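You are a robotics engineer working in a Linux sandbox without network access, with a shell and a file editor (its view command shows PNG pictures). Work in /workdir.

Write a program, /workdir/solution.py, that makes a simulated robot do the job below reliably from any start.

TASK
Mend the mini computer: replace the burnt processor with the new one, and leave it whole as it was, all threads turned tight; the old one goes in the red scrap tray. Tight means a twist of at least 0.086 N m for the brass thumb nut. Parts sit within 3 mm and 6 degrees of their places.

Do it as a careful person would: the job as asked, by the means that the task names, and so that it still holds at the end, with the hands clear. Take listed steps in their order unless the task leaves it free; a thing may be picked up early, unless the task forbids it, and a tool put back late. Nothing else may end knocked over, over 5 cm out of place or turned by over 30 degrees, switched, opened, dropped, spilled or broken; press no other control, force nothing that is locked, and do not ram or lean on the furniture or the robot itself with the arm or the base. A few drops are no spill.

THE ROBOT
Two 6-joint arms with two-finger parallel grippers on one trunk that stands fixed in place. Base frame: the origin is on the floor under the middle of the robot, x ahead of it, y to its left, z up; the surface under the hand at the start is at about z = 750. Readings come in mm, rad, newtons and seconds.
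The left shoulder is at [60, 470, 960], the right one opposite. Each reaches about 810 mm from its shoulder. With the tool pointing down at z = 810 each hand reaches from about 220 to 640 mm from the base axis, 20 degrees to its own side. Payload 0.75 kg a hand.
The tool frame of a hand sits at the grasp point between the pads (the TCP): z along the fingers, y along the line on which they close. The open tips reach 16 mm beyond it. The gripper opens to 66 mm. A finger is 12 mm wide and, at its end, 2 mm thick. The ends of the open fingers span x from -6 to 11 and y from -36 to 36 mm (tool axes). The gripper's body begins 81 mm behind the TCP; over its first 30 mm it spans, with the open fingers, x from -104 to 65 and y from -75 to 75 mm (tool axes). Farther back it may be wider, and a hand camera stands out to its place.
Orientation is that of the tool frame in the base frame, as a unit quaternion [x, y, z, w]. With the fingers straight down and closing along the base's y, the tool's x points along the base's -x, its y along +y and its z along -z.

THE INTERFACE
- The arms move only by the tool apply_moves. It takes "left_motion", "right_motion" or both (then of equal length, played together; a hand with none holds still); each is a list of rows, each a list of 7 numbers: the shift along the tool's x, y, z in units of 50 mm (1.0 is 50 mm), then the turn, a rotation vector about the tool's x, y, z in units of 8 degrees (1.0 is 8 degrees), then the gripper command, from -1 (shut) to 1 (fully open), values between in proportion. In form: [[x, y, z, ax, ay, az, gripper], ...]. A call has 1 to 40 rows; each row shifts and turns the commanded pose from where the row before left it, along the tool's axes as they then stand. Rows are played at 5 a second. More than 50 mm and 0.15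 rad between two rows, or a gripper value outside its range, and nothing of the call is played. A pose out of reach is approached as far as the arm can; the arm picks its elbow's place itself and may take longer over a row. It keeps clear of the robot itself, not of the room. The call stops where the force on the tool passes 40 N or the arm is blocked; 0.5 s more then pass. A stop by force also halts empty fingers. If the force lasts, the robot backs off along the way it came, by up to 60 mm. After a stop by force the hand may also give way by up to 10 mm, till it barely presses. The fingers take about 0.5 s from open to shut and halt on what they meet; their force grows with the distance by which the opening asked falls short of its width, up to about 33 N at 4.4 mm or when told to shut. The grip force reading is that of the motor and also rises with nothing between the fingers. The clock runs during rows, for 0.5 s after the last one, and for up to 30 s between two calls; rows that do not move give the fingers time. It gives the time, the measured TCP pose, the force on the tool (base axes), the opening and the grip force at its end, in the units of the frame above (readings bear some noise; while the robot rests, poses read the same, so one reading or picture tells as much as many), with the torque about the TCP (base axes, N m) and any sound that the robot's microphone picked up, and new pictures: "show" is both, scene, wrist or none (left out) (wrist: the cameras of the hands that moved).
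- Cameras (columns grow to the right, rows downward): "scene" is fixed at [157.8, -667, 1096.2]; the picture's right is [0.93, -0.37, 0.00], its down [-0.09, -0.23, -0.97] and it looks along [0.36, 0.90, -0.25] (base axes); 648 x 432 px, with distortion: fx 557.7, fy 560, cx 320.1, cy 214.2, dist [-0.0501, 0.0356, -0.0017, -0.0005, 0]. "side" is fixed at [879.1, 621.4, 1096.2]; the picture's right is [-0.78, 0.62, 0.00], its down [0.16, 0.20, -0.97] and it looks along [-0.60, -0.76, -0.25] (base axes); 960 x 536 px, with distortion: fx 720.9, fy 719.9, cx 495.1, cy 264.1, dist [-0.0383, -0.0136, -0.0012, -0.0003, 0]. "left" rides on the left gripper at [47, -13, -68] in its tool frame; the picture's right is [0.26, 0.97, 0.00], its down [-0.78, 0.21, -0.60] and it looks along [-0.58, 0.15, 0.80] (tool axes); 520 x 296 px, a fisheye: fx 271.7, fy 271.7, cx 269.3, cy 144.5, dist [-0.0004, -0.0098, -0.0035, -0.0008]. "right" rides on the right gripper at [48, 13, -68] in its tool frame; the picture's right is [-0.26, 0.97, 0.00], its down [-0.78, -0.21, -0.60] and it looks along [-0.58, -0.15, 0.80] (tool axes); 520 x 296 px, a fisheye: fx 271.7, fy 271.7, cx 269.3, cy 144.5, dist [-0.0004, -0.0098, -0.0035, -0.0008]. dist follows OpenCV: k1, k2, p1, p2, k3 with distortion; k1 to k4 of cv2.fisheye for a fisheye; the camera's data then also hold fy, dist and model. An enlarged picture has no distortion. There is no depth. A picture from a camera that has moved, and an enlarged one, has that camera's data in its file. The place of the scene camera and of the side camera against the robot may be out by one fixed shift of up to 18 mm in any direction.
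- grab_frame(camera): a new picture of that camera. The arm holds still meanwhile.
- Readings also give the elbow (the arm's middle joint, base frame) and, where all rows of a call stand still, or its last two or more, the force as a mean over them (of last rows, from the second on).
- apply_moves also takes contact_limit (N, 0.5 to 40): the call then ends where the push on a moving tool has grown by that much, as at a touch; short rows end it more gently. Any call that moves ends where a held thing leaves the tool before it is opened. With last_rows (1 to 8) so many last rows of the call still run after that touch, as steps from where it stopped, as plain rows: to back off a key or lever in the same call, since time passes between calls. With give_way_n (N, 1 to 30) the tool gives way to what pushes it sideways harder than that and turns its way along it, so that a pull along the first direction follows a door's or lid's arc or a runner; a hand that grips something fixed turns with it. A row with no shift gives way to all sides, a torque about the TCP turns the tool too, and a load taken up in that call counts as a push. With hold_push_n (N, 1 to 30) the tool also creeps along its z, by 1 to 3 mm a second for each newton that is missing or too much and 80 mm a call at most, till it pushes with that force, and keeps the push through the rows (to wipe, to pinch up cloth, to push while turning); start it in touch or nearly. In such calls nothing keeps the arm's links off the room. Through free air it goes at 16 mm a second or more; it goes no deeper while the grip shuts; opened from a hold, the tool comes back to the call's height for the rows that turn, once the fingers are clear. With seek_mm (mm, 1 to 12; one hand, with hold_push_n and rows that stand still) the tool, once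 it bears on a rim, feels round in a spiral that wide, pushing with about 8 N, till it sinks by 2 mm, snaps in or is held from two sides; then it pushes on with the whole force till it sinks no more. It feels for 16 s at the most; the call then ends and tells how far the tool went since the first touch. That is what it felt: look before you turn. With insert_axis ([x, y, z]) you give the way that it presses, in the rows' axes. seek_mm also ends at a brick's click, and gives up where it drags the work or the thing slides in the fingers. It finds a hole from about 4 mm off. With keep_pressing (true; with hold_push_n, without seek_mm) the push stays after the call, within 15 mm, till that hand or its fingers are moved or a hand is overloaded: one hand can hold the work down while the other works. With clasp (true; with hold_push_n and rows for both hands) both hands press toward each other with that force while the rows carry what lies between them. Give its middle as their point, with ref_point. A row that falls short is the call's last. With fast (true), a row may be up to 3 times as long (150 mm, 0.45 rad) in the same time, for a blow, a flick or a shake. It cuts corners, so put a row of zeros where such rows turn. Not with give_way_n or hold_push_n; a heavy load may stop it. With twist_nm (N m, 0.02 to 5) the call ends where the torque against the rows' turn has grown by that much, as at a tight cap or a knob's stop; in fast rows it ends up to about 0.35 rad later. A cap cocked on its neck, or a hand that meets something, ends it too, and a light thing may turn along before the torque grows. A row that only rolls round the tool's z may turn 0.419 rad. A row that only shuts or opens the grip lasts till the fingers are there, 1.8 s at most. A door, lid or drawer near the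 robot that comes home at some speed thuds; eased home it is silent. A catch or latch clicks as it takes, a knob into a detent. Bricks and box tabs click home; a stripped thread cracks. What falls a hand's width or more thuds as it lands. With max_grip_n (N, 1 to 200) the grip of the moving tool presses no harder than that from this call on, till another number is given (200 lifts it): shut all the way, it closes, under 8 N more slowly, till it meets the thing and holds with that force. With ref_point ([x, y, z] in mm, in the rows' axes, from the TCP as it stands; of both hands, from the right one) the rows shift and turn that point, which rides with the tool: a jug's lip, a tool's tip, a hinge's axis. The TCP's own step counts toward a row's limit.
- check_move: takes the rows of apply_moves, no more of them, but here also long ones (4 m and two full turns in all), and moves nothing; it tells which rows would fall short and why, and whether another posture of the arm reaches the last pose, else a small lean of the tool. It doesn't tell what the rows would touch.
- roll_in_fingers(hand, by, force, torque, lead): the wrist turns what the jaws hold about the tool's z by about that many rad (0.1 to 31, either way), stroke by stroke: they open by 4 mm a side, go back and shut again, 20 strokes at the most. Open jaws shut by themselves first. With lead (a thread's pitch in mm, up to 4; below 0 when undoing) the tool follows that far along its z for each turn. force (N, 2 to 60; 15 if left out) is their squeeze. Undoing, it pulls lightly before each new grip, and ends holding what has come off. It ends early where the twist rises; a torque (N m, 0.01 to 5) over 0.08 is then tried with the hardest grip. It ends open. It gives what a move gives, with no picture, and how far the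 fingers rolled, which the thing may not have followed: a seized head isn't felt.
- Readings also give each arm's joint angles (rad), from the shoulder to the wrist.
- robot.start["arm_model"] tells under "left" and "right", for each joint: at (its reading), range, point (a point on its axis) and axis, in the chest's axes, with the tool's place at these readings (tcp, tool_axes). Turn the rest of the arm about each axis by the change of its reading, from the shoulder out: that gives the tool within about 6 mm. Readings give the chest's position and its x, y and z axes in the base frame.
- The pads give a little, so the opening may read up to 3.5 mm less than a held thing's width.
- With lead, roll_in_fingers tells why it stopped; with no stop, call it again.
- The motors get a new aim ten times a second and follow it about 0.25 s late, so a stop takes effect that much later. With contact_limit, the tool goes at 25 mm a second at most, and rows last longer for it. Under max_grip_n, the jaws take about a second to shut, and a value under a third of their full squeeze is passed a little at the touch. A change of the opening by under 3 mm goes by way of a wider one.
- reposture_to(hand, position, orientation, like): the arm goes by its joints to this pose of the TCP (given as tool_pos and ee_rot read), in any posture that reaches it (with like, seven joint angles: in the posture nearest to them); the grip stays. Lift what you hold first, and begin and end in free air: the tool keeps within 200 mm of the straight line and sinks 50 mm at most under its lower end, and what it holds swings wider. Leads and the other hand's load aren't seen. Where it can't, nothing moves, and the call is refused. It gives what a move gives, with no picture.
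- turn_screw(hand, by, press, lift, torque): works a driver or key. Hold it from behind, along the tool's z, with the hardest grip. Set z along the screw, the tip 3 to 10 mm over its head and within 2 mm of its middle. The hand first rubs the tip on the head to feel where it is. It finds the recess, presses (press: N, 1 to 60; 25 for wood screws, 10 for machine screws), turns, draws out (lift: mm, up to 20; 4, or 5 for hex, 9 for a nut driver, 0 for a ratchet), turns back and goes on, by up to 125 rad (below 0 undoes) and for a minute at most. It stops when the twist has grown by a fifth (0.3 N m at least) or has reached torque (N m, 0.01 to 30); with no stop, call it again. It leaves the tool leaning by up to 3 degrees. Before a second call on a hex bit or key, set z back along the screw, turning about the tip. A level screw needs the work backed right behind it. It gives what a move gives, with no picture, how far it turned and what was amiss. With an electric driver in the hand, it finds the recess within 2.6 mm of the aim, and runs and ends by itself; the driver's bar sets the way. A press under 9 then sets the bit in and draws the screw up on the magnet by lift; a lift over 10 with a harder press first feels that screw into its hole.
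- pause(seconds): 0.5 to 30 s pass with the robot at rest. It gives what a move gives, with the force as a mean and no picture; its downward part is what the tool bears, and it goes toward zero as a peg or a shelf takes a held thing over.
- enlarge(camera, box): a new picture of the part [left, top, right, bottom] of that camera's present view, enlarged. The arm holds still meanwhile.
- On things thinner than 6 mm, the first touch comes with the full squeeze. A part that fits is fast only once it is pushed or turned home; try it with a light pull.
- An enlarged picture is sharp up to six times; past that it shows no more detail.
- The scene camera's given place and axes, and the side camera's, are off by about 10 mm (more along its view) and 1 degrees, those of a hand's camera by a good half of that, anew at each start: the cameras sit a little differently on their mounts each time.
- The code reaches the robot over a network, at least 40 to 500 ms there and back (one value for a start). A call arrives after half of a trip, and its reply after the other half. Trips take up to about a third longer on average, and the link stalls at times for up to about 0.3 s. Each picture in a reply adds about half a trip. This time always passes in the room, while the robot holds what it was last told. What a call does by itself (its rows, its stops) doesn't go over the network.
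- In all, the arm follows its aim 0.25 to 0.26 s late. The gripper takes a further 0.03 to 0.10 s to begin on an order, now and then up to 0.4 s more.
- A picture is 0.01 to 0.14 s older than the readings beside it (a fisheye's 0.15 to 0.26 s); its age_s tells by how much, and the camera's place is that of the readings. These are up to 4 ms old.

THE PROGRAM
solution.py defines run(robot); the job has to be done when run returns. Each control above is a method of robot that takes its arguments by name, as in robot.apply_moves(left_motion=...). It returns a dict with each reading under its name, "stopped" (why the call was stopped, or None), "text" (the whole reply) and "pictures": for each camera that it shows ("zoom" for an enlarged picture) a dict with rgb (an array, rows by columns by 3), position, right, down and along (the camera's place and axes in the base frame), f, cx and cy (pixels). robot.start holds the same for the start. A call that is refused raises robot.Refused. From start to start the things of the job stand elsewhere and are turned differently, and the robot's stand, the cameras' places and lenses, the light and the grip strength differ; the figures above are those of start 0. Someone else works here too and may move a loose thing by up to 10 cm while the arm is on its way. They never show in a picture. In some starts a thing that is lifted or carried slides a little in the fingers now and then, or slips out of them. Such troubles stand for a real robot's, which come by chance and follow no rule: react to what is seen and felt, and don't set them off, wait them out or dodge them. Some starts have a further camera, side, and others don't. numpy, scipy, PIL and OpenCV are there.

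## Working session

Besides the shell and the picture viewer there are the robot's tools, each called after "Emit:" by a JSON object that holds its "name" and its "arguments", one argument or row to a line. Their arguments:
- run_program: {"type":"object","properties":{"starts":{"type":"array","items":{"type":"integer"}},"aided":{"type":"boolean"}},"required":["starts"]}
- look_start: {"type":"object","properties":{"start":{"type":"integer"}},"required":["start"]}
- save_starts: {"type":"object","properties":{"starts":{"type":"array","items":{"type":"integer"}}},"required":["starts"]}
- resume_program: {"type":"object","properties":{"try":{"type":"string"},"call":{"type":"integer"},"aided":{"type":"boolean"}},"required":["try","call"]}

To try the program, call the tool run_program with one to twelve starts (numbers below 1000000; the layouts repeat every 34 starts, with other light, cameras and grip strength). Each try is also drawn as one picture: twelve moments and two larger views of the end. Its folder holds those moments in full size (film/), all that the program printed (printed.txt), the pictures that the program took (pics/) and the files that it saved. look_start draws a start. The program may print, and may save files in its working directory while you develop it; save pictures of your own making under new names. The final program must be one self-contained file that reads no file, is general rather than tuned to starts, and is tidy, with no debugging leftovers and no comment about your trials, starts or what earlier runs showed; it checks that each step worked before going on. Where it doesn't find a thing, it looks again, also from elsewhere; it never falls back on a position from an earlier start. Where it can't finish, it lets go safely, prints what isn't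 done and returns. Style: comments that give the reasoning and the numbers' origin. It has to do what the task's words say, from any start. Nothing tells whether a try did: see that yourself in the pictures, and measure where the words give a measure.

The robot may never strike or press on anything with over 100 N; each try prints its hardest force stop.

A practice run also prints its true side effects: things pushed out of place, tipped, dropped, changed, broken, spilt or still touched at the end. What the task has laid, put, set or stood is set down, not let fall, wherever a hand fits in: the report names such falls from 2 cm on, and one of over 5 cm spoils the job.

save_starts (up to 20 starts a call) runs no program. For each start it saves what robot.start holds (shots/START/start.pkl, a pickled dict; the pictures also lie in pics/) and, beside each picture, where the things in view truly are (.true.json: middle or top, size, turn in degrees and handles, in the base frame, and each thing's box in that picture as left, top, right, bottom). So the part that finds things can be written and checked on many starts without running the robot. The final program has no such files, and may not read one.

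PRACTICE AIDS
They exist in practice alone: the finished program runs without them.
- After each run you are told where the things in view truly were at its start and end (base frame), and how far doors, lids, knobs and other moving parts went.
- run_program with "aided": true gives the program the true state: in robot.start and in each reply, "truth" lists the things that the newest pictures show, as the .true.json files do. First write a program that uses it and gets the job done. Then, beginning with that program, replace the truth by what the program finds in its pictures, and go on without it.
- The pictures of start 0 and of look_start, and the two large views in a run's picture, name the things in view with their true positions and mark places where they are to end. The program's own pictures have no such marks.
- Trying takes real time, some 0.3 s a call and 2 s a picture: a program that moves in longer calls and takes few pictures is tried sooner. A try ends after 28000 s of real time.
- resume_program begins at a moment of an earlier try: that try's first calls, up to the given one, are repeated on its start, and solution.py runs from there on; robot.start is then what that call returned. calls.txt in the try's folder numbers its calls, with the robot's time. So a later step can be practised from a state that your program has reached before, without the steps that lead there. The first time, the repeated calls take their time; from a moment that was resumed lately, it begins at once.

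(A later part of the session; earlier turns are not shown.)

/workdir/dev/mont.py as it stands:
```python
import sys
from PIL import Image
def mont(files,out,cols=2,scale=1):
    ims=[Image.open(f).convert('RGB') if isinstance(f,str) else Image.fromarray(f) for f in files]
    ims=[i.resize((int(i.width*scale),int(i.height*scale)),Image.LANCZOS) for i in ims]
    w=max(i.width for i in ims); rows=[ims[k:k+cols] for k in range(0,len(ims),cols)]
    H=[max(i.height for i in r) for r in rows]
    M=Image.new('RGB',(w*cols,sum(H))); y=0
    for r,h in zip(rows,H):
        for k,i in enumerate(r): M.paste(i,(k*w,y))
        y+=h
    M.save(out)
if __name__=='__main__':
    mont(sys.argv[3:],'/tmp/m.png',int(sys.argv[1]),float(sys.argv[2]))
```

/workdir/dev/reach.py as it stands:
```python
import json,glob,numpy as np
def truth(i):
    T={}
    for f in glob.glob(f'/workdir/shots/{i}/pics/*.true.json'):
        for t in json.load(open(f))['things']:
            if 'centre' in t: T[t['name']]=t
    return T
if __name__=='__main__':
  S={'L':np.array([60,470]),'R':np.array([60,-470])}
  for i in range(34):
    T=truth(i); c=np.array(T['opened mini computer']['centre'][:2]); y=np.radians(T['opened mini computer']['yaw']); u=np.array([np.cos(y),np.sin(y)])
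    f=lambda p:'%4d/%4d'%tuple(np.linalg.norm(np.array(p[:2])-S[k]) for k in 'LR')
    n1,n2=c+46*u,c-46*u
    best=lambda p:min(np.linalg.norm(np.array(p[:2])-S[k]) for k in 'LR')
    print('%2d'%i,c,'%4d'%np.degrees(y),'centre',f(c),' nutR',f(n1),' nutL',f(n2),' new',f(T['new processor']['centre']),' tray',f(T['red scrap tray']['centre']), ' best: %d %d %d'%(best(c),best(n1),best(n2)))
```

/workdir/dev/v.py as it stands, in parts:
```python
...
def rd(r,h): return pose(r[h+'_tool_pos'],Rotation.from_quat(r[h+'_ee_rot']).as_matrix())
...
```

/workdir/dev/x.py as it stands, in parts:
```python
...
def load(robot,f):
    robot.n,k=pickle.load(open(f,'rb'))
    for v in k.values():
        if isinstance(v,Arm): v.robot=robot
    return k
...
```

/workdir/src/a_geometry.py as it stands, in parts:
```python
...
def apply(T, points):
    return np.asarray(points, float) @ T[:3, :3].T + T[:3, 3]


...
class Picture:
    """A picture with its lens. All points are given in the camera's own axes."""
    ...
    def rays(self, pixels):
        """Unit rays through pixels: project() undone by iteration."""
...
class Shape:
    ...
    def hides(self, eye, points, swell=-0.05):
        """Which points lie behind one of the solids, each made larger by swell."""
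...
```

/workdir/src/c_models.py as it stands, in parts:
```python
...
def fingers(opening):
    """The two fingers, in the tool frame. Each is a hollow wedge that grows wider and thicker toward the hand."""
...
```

View /workdir/start0/pics/000_scene.png

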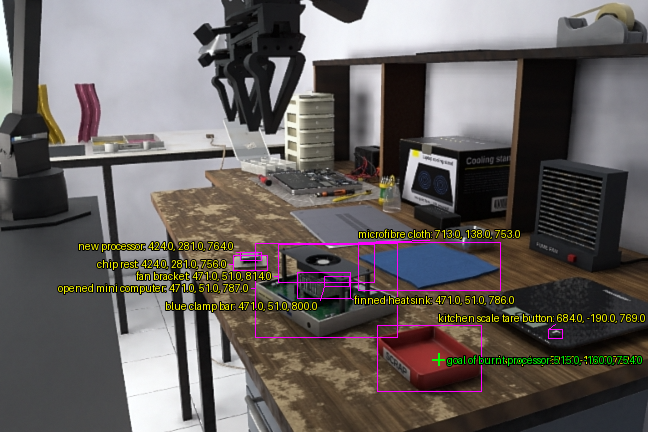

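View /workdir/start0/pics/000_left.png

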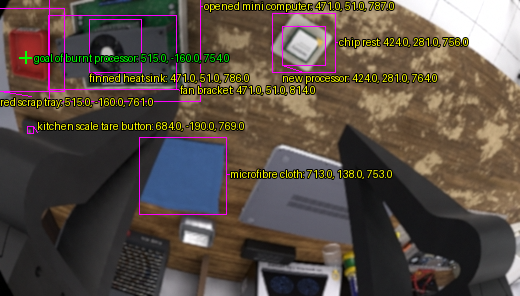

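```bash
cd /workdir/dev; python reach.py; python - <<'E'
import pickle,numpy as np
for i in range(0,40):
    s=pickle.load(open(f'/workdir/shots/{i}/start.pkl','rb'))
    print(i,s['left_tool_pos'],s['right_tool_pos'],s['chest position'],{k:(np.round(v['position']).tolist(),v['rgb'].shape[:2]) for k,v in s['pictures'].items() if k in('scene','side')}, s['pictures']['left']['rgb'].shape[:2], s['pictures']['left']['f'])
E
```

```text
 0 [471.  51.]  -78 centre  586/ 663  nutR  626/ 635  nutL  548/ 693  new  410/ 834  tray  777/ 550  best: 586 626 548
 1 [419. -42.] -133 centre  625/ 558  nutR  636/ 512  nutL  617/ 604  new  448/ 709  tray  834/ 456  best: 558 512 604
 2 [469.  30.] -108 centre  600/ 645  nutR  624/ 603  nutL  579/ 689  new  441/ 741  tray  791/ 481  best: 600 603 579
 3 [452.  75.] -149 centre  556/ 671  nutR  547/ 629  nutL  569/ 713  new  404/ 807  tray  748/ 510  best: 556 547 569
 4 [425. 152.]  -79 centre  484/ 721  nutR  521/ 687  nutL  448/ 756  new  306/ 823  tray  637/ 542  best: 484 521 448
 5 [451. 179.]  -99 centre  487/ 757  nutR  510/ 715  nutL  467/ 800  new  348/ 893  tray  667/ 576  best: 487 510 467
 6 [441.  93.] -103 centre  535/ 679  nutR  561/ 637  nutL  513/ 722  new  371/ 839  tray  707/ 541  best: 535 561 513
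 7 [461.  72.]  -98 centre  564/ 674  nutR  593/ 634  nutL  538/ 714  new  475/ 857  tray  777/ 550  best: 564 593 538
 8 [459. -49.]  -64 centre  654/ 580  nutR  699/ 565  nutL  609/ 597  new  491/ 752  tray  860/ 501  best: 580 565 597
 9 [329. 122.]  -91 centre  439/ 650  nutR  476/ 608  nutL  404/ 692  new  462/ 832  tray  680/ 505  best: 439 476 404
10 [333.  13.]  -91 centre  532/ 554  nutR  571/ 514  nutL  493/ 595  new  426/ 733  tray  715/ 455  best: 532 514 493
11 [430.  44.]  -79 centre  564/ 633  nutR  604/ 602  nutL  524/ 665  new  465/ 794  tray  818/ 524  best: 564 602 524
12 [416.  42.]  -59 centre  556/ 623  nutR  602/ 605  nutL  511/ 644  new  470/ 793  tray  748/ 510  best: 556 602 511
13 [374. 102.]  -87 centre  483/ 652  nutR  521/ 613  nutL  448/ 692  new  390/ 820  tray  616/ 520  best: 483 521 448
14 [470.  63.] -106 centre  577/ 672  nutR  601/ 629  nutL  557/ 715  new  437/ 766  tray  748/ 510  best: 577 601 557
15 [475. -61.]  -96 centre  673/ 582  nutR  707/ 547  nutL  641/ 618  new  460/ 735  tray  860/ 501  best: 582 547 618
16 [426.  27.]  -85 centre  574/ 617  nutR  613/ 583  nutL  537/ 652  new  402/ 761  tray  748/ 510  best: 574 583 537
17 [468. -84.] -108 centre  688/ 561  nutR  715/ 521  nutL  662/ 602  new  451/ 704  tray  834/ 456  best: 561 521 602
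18 [505.  96.] -123 centre  581/ 719  nutR  588/ 674  nutL  577/ 765  new  472/ 854  tray  737/ 580  best: 581 588 577
19 [505. -80.]  -58 centre  707/ 591  nutR  753/ 586  nutL  661/ 600  new  527/ 770  tray  860/ 501  best: 591 586 600
20 [479. 132.] -138 centre  538/ 733  nutR  532/ 688  nutL  547/ 778  new  394/ 888  tray  737/ 580  best: 538 532 547
21 [444. 108.] -101 centre  527/ 693  nutR  553/ 651  nutL  504/ 736  new  383/ 889  tray  707/ 541  best: 527 553 504
22 [465.  97.]  -65 centre  550/ 696  nutR  593/ 675  nutL  508/ 720  new  445/ 821  tray  737/ 580  best: 550 593 508
23 [484. 129.]  -61 centre  544/ 733  nutR  586/ 715  nutL  501/ 754  new  392/ 862  tray  737/ 580  best: 544 586 501
24 [393.  19.] -101 centre  560/ 591  nutR  592/ 549  nutL  530/ 634  new  435/ 767  tray  767/ 440  best: 560 549 530
25 [400. -73.] -115 centre  640/ 522  nutR  666/ 478  nutL  616/ 567  new  487/ 679  tray  811/ 412  best: 522 478 567
26 [399. 137.] -132 centre  475/ 695  nutR  479/ 650  nutL  475/ 740  new  326/ 865  tray  680/ 505  best: 475 479 475
27 [430. 134.]  -85 centre  499/ 708  nutR  534/ 671  nutL  467/ 745  new  420/ 842  tray  680/ 505  best: 499 534 467
28 [450.  44.] -100 centre  577/ 645  nutR  606/ 604  nutL  550/ 686  new  416/ 804  tray  748/ 510  best: 577 604 550
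29 [416. 131.]  -84 centre  491/ 698  nutR  527/ 662  nutL  457/ 735  new  273/ 873  tray  637/ 542  best: 491 527 457
30 [468.  41.]  -72 centre  592/ 653  nutR  633/ 629  nutL  550/ 680  new  434/ 809  tray  777/ 550  best: 592 629 550
31 [410. 211.]  -91 centre  435/ 765  nutR  463/ 724  nutL  410/ 807  new  574/ 844  tray  589/ 610  best: 435 463 410
32 [361.  10.] -125 centre  549/ 566  nutR  568/ 520  nutL  534/ 612  new  426/ 733  tray  767/ 440  best: 549 520 534
33 [383. 124.]  -66 centre  473/ 676  nutR  517/ 649  nutL  430/ 705  new  294/ 839  tray  637/ 542  best: 473 517 430
0 [401.3, 231.8, 1023.5] [336.6, -105.3, 1043.1] [-0.1, 0.0, 960.0] {'scene': ([158.0, -667.0, 1096.0], (432, 648)), 'side': ([879.0, 621.0, 1096.0], (536, 960))} (296, 520) 271.7
1 [345.8, 69.4, 1021.3] [385.9, -298.6, 1086.7] [0.1, 0.0, 960.0] {'scene': ([761.0, -489.0, 1407.0], (432, 648)), 'side': ([325.0, 1020.0, 1192.0], (536, 960))} (296, 520) 271.7
2 [328.6, 128.5, 1008.7] [269.8, -99.7, 1071.3] [0.0, -0.0, 960.0] {'scene': ([213.0, -719.0, 1085.0], (432, 648)), 'side': ([881.0, -414.0, 1313.0], (536, 960))} (296, 520) 271.7
3 [259.6, 127.8, 1090.0] [337.5, -100.8, 973.2] [-0.2, -0.0, 959.9] {'scene': ([302.0, 760.0, 1104.0], (432, 648)), 'side': ([728.0, -598.0, 1103.0], (536, 960))} (296, 520) 271.7
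4 [367.8, 304.8, 1034.3] [352.2, -14.9, 971.9] [0.0, -0.0, 960.1] {'scene': ([874.0, -88.0, 1381.0], (432, 648)), 'side': ([717.0, 519.0, 1381.0], (536, 960))} (296, 520) 271.7
5 [330.7, 339.3, 1036.8] [352.3, 0.9, 971.4] [0.2, -0.1, 960.1] {'scene': ([918.0, 288.0, 1395.0], (432, 648)), 'side': ([-253.0, 422.0, 1158.0], (536, 960))} (296, 520) 271.7
6 [314.7, 161.9, 1065.7] [283.5, -52.4, 1052.6] [-0.0, -0.2, 960.0] {'scene': ([821.0, 1050.0, 1177.0], (432, 648)), 'side': ([667.0, 462.0, 1504.0], (536, 960))} (296, 520) 271.7
7 [308.1, 173.5, 1077.2] [328.9, -127.0, 1057.0] [-0.1, 0.0, 960.0] {'scene': ([965.0, 373.0, 1320.0], (432, 648)), 'side': ([854.0, -325.0, 1419.0], (536, 960))} (296, 520) 271.7
8 [345.9, 65.3, 1035.6] [465.9, -318.9, 994.2] [0.2, 0.1, 960.0] {'scene': ([23.0, -710.0, 1120.0], (432, 648)), 'side': ([930.0, 287.0, 1339.0], (536, 960))} (296, 520) 271.7
9 [372.5, 345.8, 1016.2] [350.5, -37.4, 1013.2] [-0.1, -0.1, 960.1] {'scene': ([-146.0, 382.0, 1476.0], (432, 648)), 'side': ([738.0, 367.0, 1474.0], (536, 960))} (296, 520) 271.7
10 [321.5, 145.6, 1011.6] [369.4, -194.0, 1023.9] [-0.0, 0.0, 959.9] {'scene': ([-241.0, 545.0, 1047.0], (432, 648)), 'side': ([759.0, -22.0, 1496.0], (536, 960))} (296, 520) 271.7
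11 [388.3, 151.7, 973.1] [265.6, -113.2, 1075.5] [-0.0, -0.2, 959.9] {'scene': ([916.0, -273.0, 1417.0], (432, 648)), 'side': ([832.0, 404.0, 1405.0], (536, 960))} (296, 520) 271.7
12 [387.7, 152.2, 973.2] [319.4, -150.3, 1028.8] [0.3, -0.1, 959.9] {'scene': ([918.0, -136.0, 1380.0], (432, 648)), 'side': ([726.0, 536.0, 1311.0], (536, 960))} (296, 520) 271.7
13 [301.0, 185.8, 1084.3] [350.9, -36.2, 1005.4] [-0.1, 0.1, 959.9] {'scene': ([-101.0, 421.0, 1430.0], (432, 648)), 'side': ([683.0, 549.0, 1311.0], (536, 960))} (296, 520) 271.7
14 [380.6, 170.0, 973.4] [337.1, -100.6, 973.6] [0.0, 0.1, 960.0] {'scene': ([849.0, -152.0, 1469.0], (432, 648)), 'side': ([355.0, 655.0, 1797.0], (536, 960))} (296, 520) 271.7
15 [345.2, 70.4, 992.9] [307.8, -173.2, 1054.2] [0.2, -0.1, 960.1] {'scene': ([916.0, -240.0, 1464.0], (432, 648)), 'side': ([766.0, 362.0, 1464.0], (536, 960))} (296, 520) 271.7
16 [311.4, 166.2, 1079.9] [368.5, -195.5, 1032.8] [0.0, 0.1, 960.1] {'scene': ([844.0, 114.0, 1483.0], (432, 648)), 'side': ([48.0, -402.0, 1483.0], (536, 960))} (296, 520) 271.7
17 [285.9, 34.6, 1041.7] [416.7, -246.0, 1019.7] [0.1, -0.1, 960.0] {'scene': ([786.0, -552.0, 1326.0], (432, 648)), 'side': ([-200.0, -465.0, 1135.0], (536, 960))} (296, 520) 271.7
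18 [354.9, 220.5, 1007.3] [337.0, -102.4, 973.1] [0.1, 0.2, 959.9] {'scene': ([326.0, 668.0, 1340.0], (432, 648)), 'side': ([938.0, -284.0, 1327.0], (536, 960))} (296, 520) 271.7
19 [341.2, 86.8, 973.3] [354.9, -291.1, 1001.6] [-0.1, -0.2, 960.0] {'scene': ([881.0, 532.0, 1056.0], (432, 648)), 'side': ([246.0, -767.0, 1071.0], (536, 960))} (296, 520) 271.7
20 [308.0, 173.8, 1081.0] [345.4, -68.6, 972.5] [-0.1, -0.0, 959.9] {'scene': ([181.0, 964.0, 1587.0], (432, 648)), 'side': ([942.0, -214.0, 1379.0], (536, 960))} (296, 520) 271.7
21 [312.2, 165.2, 1050.9] [345.3, -69.9, 972.4] [-0.0, -0.1, 960.1] {'scene': ([917.0, -188.0, 1369.0], (432, 648)), 'side': ([172.0, 696.0, 1369.0], (536, 960))} (296, 520) 271.7
22 [344.2, 237.1, 1075.0] [345.6, -70.6, 1038.8] [0.1, -0.1, 960.0] {'scene': ([861.0, 393.0, 1400.0], (432, 648)), 'side': ([98.0, -599.0, 1144.0], (536, 960))} (296, 520) 271.7
23 [308.0, 173.7, 1074.0] [342.1, -82.8, 973.0] [0.2, -0.0, 960.0] {'scene': ([805.0, 713.0, 1056.0], (432, 648)), 'side': ([-401.0, 591.0, 1476.0], (536, 960))} (296, 520) 271.7
24 [267.1, 110.5, 1067.6] [367.9, -197.4, 1038.0] [-0.2, -0.1, 960.0] {'scene': ([833.0, 360.0, 1337.0], (432, 648)), 'side': ([801.0, -554.0, 1112.0], (536, 960))} (296, 520) 271.7
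25 [339.5, 94.0, 973.1] [295.6, -193.9, 1104.5] [0.1, 0.0, 960.1] {'scene': ([-168.0, -463.0, 1318.0], (432, 648)), 'side': ([866.0, -391.0, 1322.0], (536, 960))} (296, 520) 271.7
26 [338.7, 245.3, 1085.1] [350.0, -39.1, 972.2] [-0.1, -0.0, 960.1] {'scene': ([50.0, 761.0, 1097.0], (432, 648)), 'side': ([719.0, -302.0, 1438.0], (536, 960))} (296, 520) 271.7
27 [316.4, 274.0, 1069.6] [348.8, -45.2, 972.2] [0.1, 0.1, 960.0] {'scene': ([-267.0, 412.0, 1121.0], (432, 648)), 'side': ([850.0, 258.0, 1412.0], (536, 960))} (296, 520) 271.7
28 [319.2, 151.7, 1054.5] [375.6, -180.6, 997.4] [-0.0, 0.1, 960.1] {'scene': ([806.0, -341.0, 1409.0], (432, 648)), 'side': ([72.0, -316.0, 1527.0], (536, 960))} (296, 520) 271.7
29 [442.7, 324.3, 1017.3] [350.6, -33.9, 971.8] [0.0, 0.3, 960.0] {'scene': ([-190.0, 426.0, 1361.0], (432, 648)), 'side': ([808.0, 494.0, 1362.0], (536, 960))} (296, 520) 271.7
30 [314.5, 160.6, 1051.5] [324.0, -139.2, 995.9] [0.1, -0.1, 960.0] {'scene': ([237.0, -692.0, 1120.0], (432, 648)), 'side': ([941.0, -304.0, 1330.0], (536, 960))} (296, 520) 271.7
31 [342.0, 363.1, 1006.1] [287.2, 24.9, 971.8] [-0.0, -0.2, 960.1] {'scene': ([770.0, 608.0, 1319.0], (432, 648)), 'side': ([849.0, -3.0, 1468.0], (536, 960))} (296, 520) 271.7
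32 [324.8, 138.3, 1023.2] [270.1, -102.8, 1069.1] [0.1, -0.0, 960.2] {'scene': ([655.0, -667.0, 1077.0], (432, 648)), 'side': ([-13.0, 374.0, 1506.0], (536, 960))} (296, 520) 271.7
33 [448.7, 340.8, 1044.8] [350.4, -42.1, 1011.7] [0.0, -0.0, 960.0] {'scene': ([857.0, -347.0, 1093.0], (432, 648)), 'side': ([750.0, 654.0, 1140.0], (536, 960))} (296, 520) 271.7
34 [378.1, 176.2, 973.9] [383.4, -162.9, 973.8] [-0.1, 0.1, 960.0] {'scene': ([974.0, -91.0, 1417.0], (432, 648)), 'side': ([744.0, 536.0, 1417.0], (536, 960))} (296, 520) 271.7
35 [340.4, 94.6, 1027.5] [358.1, -214.4, 1025.8] [0.1, 0.0, 959.9] {'scene': ([798.0, -452.0, 1406.0], (432, 648)), 'side': ([290.0, 808.0, 1625.0], (536, 960))} (296, 520) 271.7
36 [311.8, 166.8, 1084.2] [378.9, -171.7, 973.4] [-0.2, -0.0, 960.1] {'scene': ([84.0, 639.0, 1046.0], (432, 648)), 'side': ([824.0, -341.0, 1434.0], (536, 960))} (296, 520) 271.7
37 [351.1, 226.6, 1049.2] [330.5, -122.1, 1000.6] [0.0, -0.2, 960.0] {'scene': ([924.0, -347.0, 1805.0], (432, 648)), 'side': ([627.0, -602.0, 1225.0], (536, 960))} (296, 520) 271.7
38 [415.5, 403.4, 1099.6] [350.4, -37.8, 1006.2] [0.1, 0.2, 960.0] {'scene': ([-56.0, 391.0, 1509.0], (432, 648)), 'side': ([827.0, 673.0, 1099.0], (536, 960))} (296, 520) 271.7
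39 [318.9, 270.8, 1097.9] [352.1, -8.6, 971.6] [-0.1, 0.1, 960.0] {'scene': ([875.0, -221.0, 1349.0], (432, 648)), 'side': ([38.0, 751.0, 1078.0], (536, 960))} (296, 520) 271.7
```

```bash
cd /workdir/dev; python top.py 0 16; cp /tmp/m.png /tmp/m1.png; python top.py 16 34
```

```text
(no output)
```

View /tmp/m1.png

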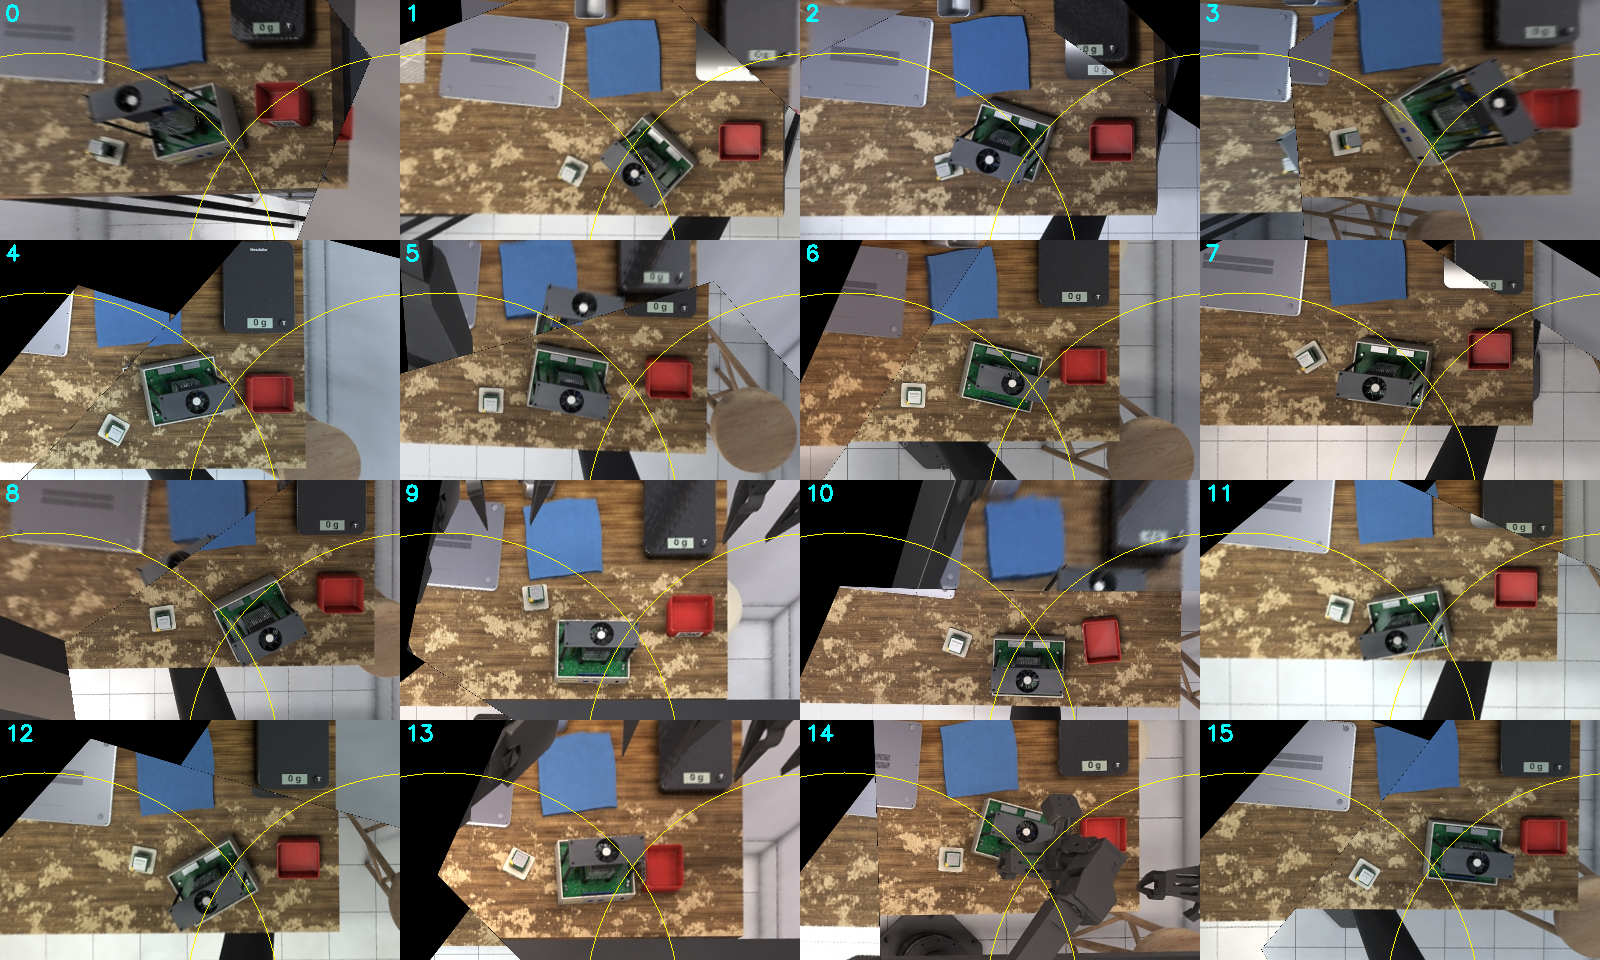

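View /tmp/m.png

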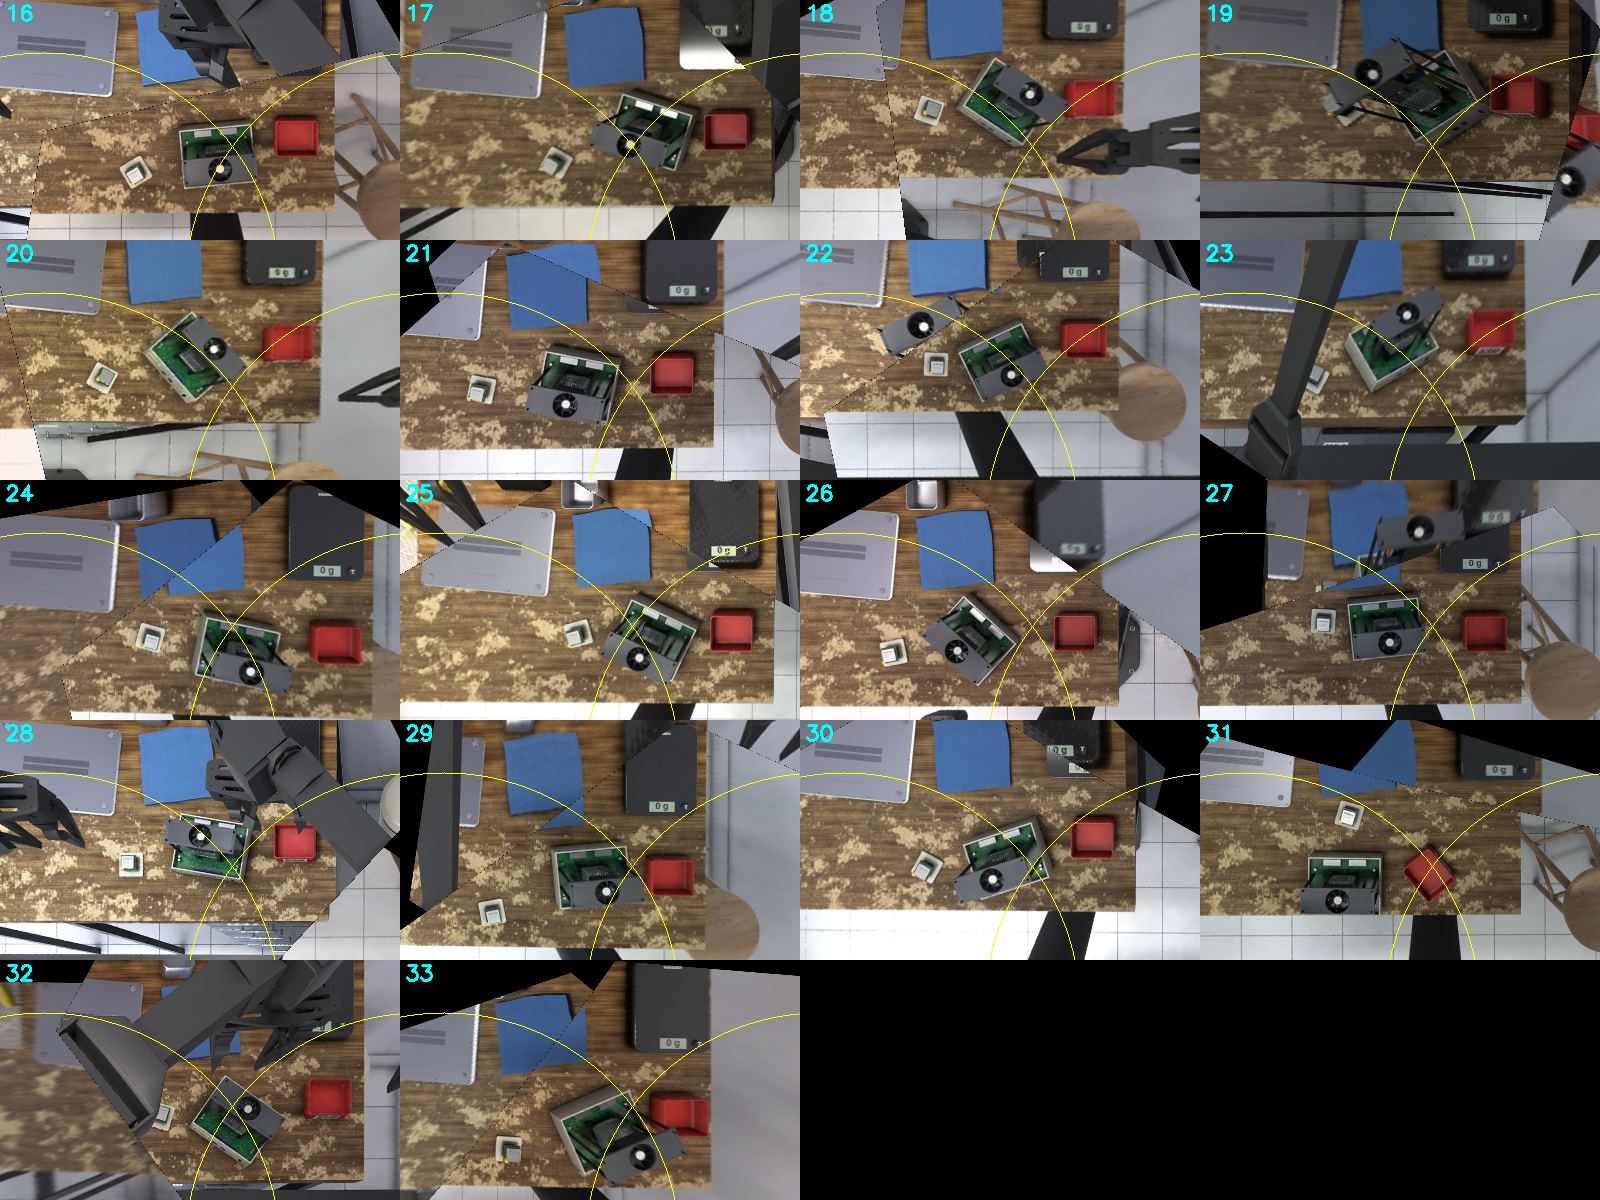

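```bash
cd /workdir/dev; cat > /tmp/c1.py <<'E'
import sys; sys.path.insert(0,'/workdir/dev')
from v import *
from reach import truth
ims=[]
for i in range(0,40):
    s=pickle.load(open(f'/workdir/shots/{i}/start.pkl','rb'))
    for h in ('left','right'):
        p=Picture(s['pictures'][h]); T=rd(s,h)
        u=np.stack(np.meshgrid(np.arange(0,520,4),np.arange(0,296,4)),-1).reshape(-1,2)
        r=p.rays(u); P=apply(inv(T)@p.told_pose,r*200); eye=(inv(T)@p.told_pose)[:3,3]
        m=fingers(66).hides(eye,P,-3)
        c=p.tone[u[:,1],u[:,0]]; f=np.median(c[m],0)
        lg=np.log(c+6); ab=np.c_[lg[:,0]-lg[:,1],lg[:,2]-lg[:,1]]
        top=(~m)&(u[:,1]<120)&(abs(u[:,0]-260)<200)
        if i<20: print(i,h,f,np.median(ab[m],0),'wood',np.median(ab[top],0),np.median(c[top],0))
        if h=='left' and i<18: ims.append(p.rgb)
mont(ims,'/tmp/m.png',3)
for a in range(6): print(a,[ (k[:8],v['centre'][:2],v['yaw']) for k,v in truth(a).items() if k[:3] in('ope','new','red')],'\n  ',[ (k[:8],v['centre'][:2],v['yaw']) for k,v in truth(a+34).items() if k[:3] in('ope','new','red')])
E
python /tmp/c1.py
```

```text
0 left [41.84 40.18 40.21] [0.03 0.01] wood [ 0.17 -0.27] [105.25  85.11  66.71]
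0 right [40.8  39.88 40.6 ] [0.01 0.03] wood [ 0.12 -0.2 ] [129.54 108.21  86.69]
1 left [60.53 59.24 62.62] [0.02 0.06] wood [ 0.15 -0.24] [174.83 139.58 113.48]
1 right [51.6  50.23 52.53] [0.02 0.04] wood [0.02 0.  ] [177.84 150.18 130.85]
2 left [37.15 36.13 37.51] [0.02 0.04] wood [ 0.18 -0.24] [131.27 106.64  82.28]
2 right [29.01 30.13 33.55] [-0.02  0.11] wood [ 0.14 -0.19] [93.13 77.16 63.72]
3 left [41.99 42.48 44.19] [-0.02  0.04] wood [ 0.12 -0.23] [130.5  110.44  89.33]
3 right [30.99 30.94 31.66] [-0.01  0.03] wood [ 0.15 -0.25] [103.49  85.5   64.81]
4 left [30.09 30.12 30.2 ] [-0.01  0.02] wood [ 0.14 -0.26] [95.94 81.11 62.81]
4 right [46.52 46.73 45.21] [-0.   -0.02] wood [ 0.11 -0.1 ] [127.31  97.99  74.8 ]
5 left [50.84 50.34 51.41] [-0.    0.03] wood [ 0.16 -0.26] [131.96 108.    83.6 ]
5 right [44.78 39.14 37.39] [ 0.12 -0.03] wood [ 0.27 -0.32] [115.33  81.27  56.08]
6 left [43.12 42.07 43.55] [0.02 0.03] wood [ 0.2  -0.28] [138.51 108.1   80.17]
6 right [41.29 41.99 44.56] [-0.01  0.05] wood [ 0.13 -0.25] [120.77 101.98  81.24]
7 left [35.93 37.64 38.06] [-0.04  0.01] wood [ 0.1  -0.27] [129.4  111.1   86.49]
7 right [32.58 29.59 28.77] [ 0.07 -0.02] wood [ 0.15 -0.2 ] [113.55  89.71  71.75]
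8 left [43.02 40.03 39.23] [ 0.06 -0.02] wood [ 0.17 -0.28] [106.03  84.43  65.87]
8 right [31.17 28.22 27.24] [ 0.08 -0.01] wood [ 0.1  -0.05] [121.91  92.68  77.71]
9 left [43.08 43.96 44.21] [-0.03  0.01] wood [ 0.14 -0.28] [135.47 116.83  86.97]
9 right [47.7  44.84 43.72] [ 0.05 -0.01] wood [ 0.21 -0.28] [145.97 108.57  76.94]
10 left [48.81 45.01 43.83] [ 0.07 -0.02] wood [ 0.17 -0.27] [145.36 112.11  89.1 ]
10 right [32.24 30.   29.38] [ 0.06 -0.01] wood [ 0.24 -0.29] [122.79  87.33  61.9 ]
11 left [43.48 41.64 39.01] [ 0.03 -0.05] wood [ 0.14 -0.31] [140.79 111.99  83.91]
11 right [30.94 29.32 27.47] [ 0.04 -0.05] wood [ 0.04 -0.08] [107.91  89.43  68.37]
12 left [36.89 34.92 31.91] [ 0.04 -0.08] wood [ 0.16 -0.35] [119.04  94.61  69.4 ]
12 right [29.71 28.44 26.49] [ 0.02 -0.05] wood [ 0.11 -0.27] [105.9   83.34  58.94]
13 left [44.84 43.37 43.33] [0.02 0.  ] wood [ 0.18 -0.28] [137.45 106.16  81.06]
13 right [37.14 35.95 36.22] [0.01 0.02] wood [ 0.19 -0.09] [106.42  82.89  60.58]
14 left [37.16 32.51 29.07] [ 0.12 -0.09] wood [ 0.25 -0.36] [119.71  89.17  62.49]
14 right [36.78 36.71 36.89] [-0.02  0.02] wood [ 0.15 -0.27] [121.89  99.91  74.5 ]
15 left [42.59 39.3  37.4 ] [ 0.07 -0.02] wood [ 0.21 -0.28] [120.24  92.98  68.36]
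15 right [30.92 27.9  26.48] [ 0.08 -0.04] wood [ 0.18 -0.26] [112.01  92.    70.53]
16 left [34.31 33.42 34.36] [0.02 0.02] wood [ 0.17 -0.25] [130.39 102.3   80.74]
16 right [36.72 35.02 36.67] [0.03 0.06] wood [0.03 0.01] [121.08  94.78  84.58]
17 left [44.59 41.97 38.53] [ 0.05 -0.05] wood [ 0.2  -0.33] [130.05 102.73  72.27]
17 right [34.39 33.38 32.1 ] [ 0.02 -0.03] wood [ 0.02 -0.08] [117.97  92.36  69.97]
18 left [35.23 36.85 38.3 ] [-0.05  0.04] wood [ 0.13 -0.25] [118.55 100.65  76.27]
18 right [32.73 29.65 29.43] [0.06 0.  ] wood [ 0.2  -0.28] [112.59  93.64  72.74]
19 left [42.32 39.73 39.1 ] [ 0.05 -0.01] wood [ 0.22 -0.29] [127.34 100.19  73.31]
19 right [30.57 29.53 30.66] [0.01 0.04] wood [ 0.13 -0.19] [114.89  98.65  78.02]
0 [('opened m', [471.0, 51.0], -78.0), ('new proc', [424.0, 281.0], -105.0), ('red scra', [515.0, -160.0], -90.0)] 
   [('opened m', [471.0, 51.0], -78.0), ('new proc', [424.0, 281.0], -105.0), ('red scra', [515.0, -160.0], -90.0)]
1 [('opened m', [419.0, -42.0], -133.0), ('new proc', [385.0, 161.0], -116.0), ('red scra', [465.0, -260.0], -90.0)] 
   [('opened m', [419.0, -42.0], -133.0), ('new proc', [385.0, 161.0], -116.0), ('red scra', [465.0, -260.0], -90.0)]
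2 [('opened m', [469.0, 30.0], -108.0), ('new proc', [400.0, 189.0], -74.0), ('red scra', [465.0, -210.0], -90.0)] 
   [('opened m', [469.0, 30.0], -108.0), ('new proc', [400.0, 189.0], -74.0), ('red scra', [465.0, -210.0], -90.0)]
3 [('opened m', [452.0, 75.0], -149.0), ('new proc', [406.0, 260.0], -79.0), ('red scra', [465.0, -160.0], -90.0)] 
   [('opened m', [452.0, 75.0], -149.0), ('new proc', [406.0, 260.0], -79.0), ('red scra', [465.0, -160.0], -90.0)]
4 [('opened m', [425.0, 152.0], -79.0), ('new proc', [322.0, 311.0], -119.0), ('red scra', [415.0, -60.0], -90.0)] 
   [('opened m', [425.0, 152.0], -79.0), ('new proc', [322.0, 311.0], -119.0), ('red scra', [415.0, -60.0], -90.0)]
5 [('opened m', [451.0, 179.0], -99.0), ('new proc', [391.0, 360.0], -91.0), ('red scra', [465.0, -60.0], -90.0)] 
   [('opened m', [451.0, 179.0], -99.0), ('new proc', [391.0, 360.0], -91.0), ('red scra', [465.0, -60.0], -90.0)]
```

View /tmp/m.png

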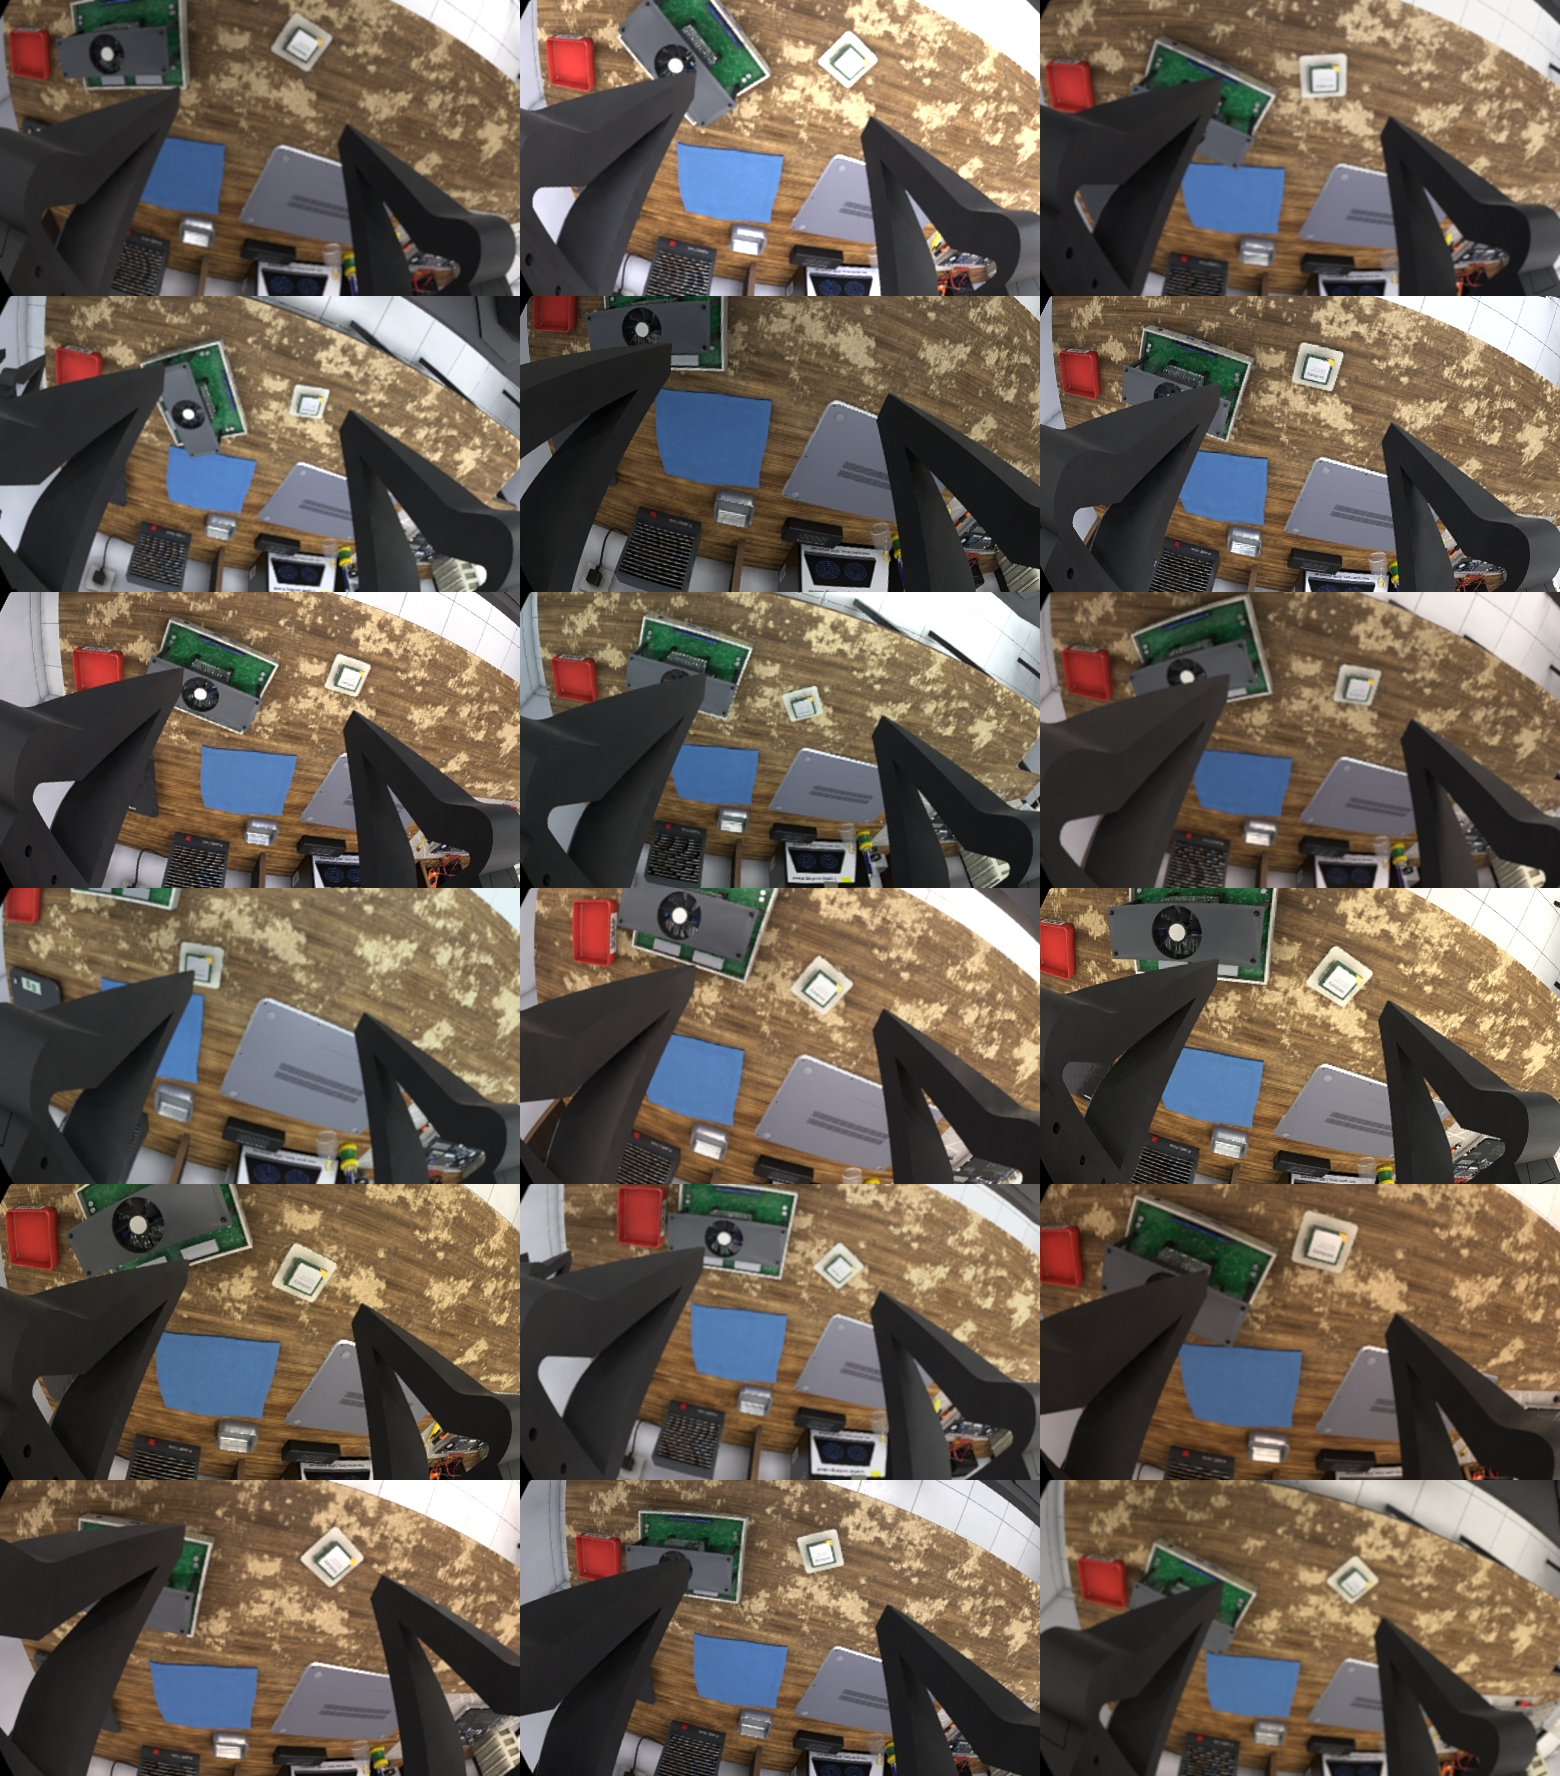

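```bash
cd /workdir; ls runs/015_start13 runs/018_start13 runs/019_start13 | head -150 | tr '\n' ' '; ls runs/019_start13/pics | head
```

```text
runs/015_start13: 212_barheld.pkl 218_barparked.pkl 221_z.pkl 222_sink.pkl 224_z.pkl 227_sinkheld.pkl 229_sinkheld.pkl 231_sinkheld.pkl 233_sinkheld.pkl 235_sinkheld.pkl 241_sinkparked.pkl 244_z.pkl 245_socket.pkl 247_z.pkl 248_socket.pkl 250_z.pkl 251_socket.pkl 253_z.pkl 254_socket.pkl 256_new.pkl 258_new.pkl 260_new.pkl calls.txt film film.png log.txt pics printed.txt solution.py state_225.pkl state_233.pkl state_260.pkl  runs/018_start13: 294_v.png 296_v.png 298_v.png 300_v.png 302_v.png 304_v.png 307_v.png 309_v.png 311_v.png 313_v.png 318_v.png 320_v.png 322_v.png 324_v.png 326_v.png 328_v.png 330_v.png 333_v.png 335_v.png 337_v.png 339_v.png 341_v.png 343_v.png 345_v.png 347_v.png 349_v.png 351_v.png 354_v.png calls.txt film film.png job_311.pkl job_333.pkl job_347.pkl job_354.pkl log.txt pics printed.txt solution.py  runs/019_start13: 356_v.png 358_v.png 360_v.png 363_v.png 365_v.png 367_v.png 369_v.png 371_v.png 373_v.png 375_v.png 378_v.png 380_v.png 382_v.png 384_v.png 386_v.png 388_v.png 390_v.png 393_v.png 395_v.png 397_v.png 399_v.png 401_v.png 403_v.png 405_v.png 408_v.png 410_v.png 412_v.png 415_v.png 417_v.png 419_v.png 421_v.png 423_v.png 425_v.png 427_v.png calls.txt film film.png job_369.pkl job_399.pkl job_421.pkl job_427.pkl log.txt pics printed.txt solution.py 413_zoom.json
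413_zoom.png
415_zoom.json
415_zoom.png
417_zoom.json
417_zoom.png
419_zoom.json
419_zoom.png
423_zoom.json
423_zoom.png
```

```bash
cd /workdir; python dev/mont.py 3 1 shots/{4,29,33,31,5,19}/pics/000_right.png shots/{4,29,33}/pics/000_scene.png shots/{31,5,19}/pics/000_scene.png
```

```text
(no output)
```

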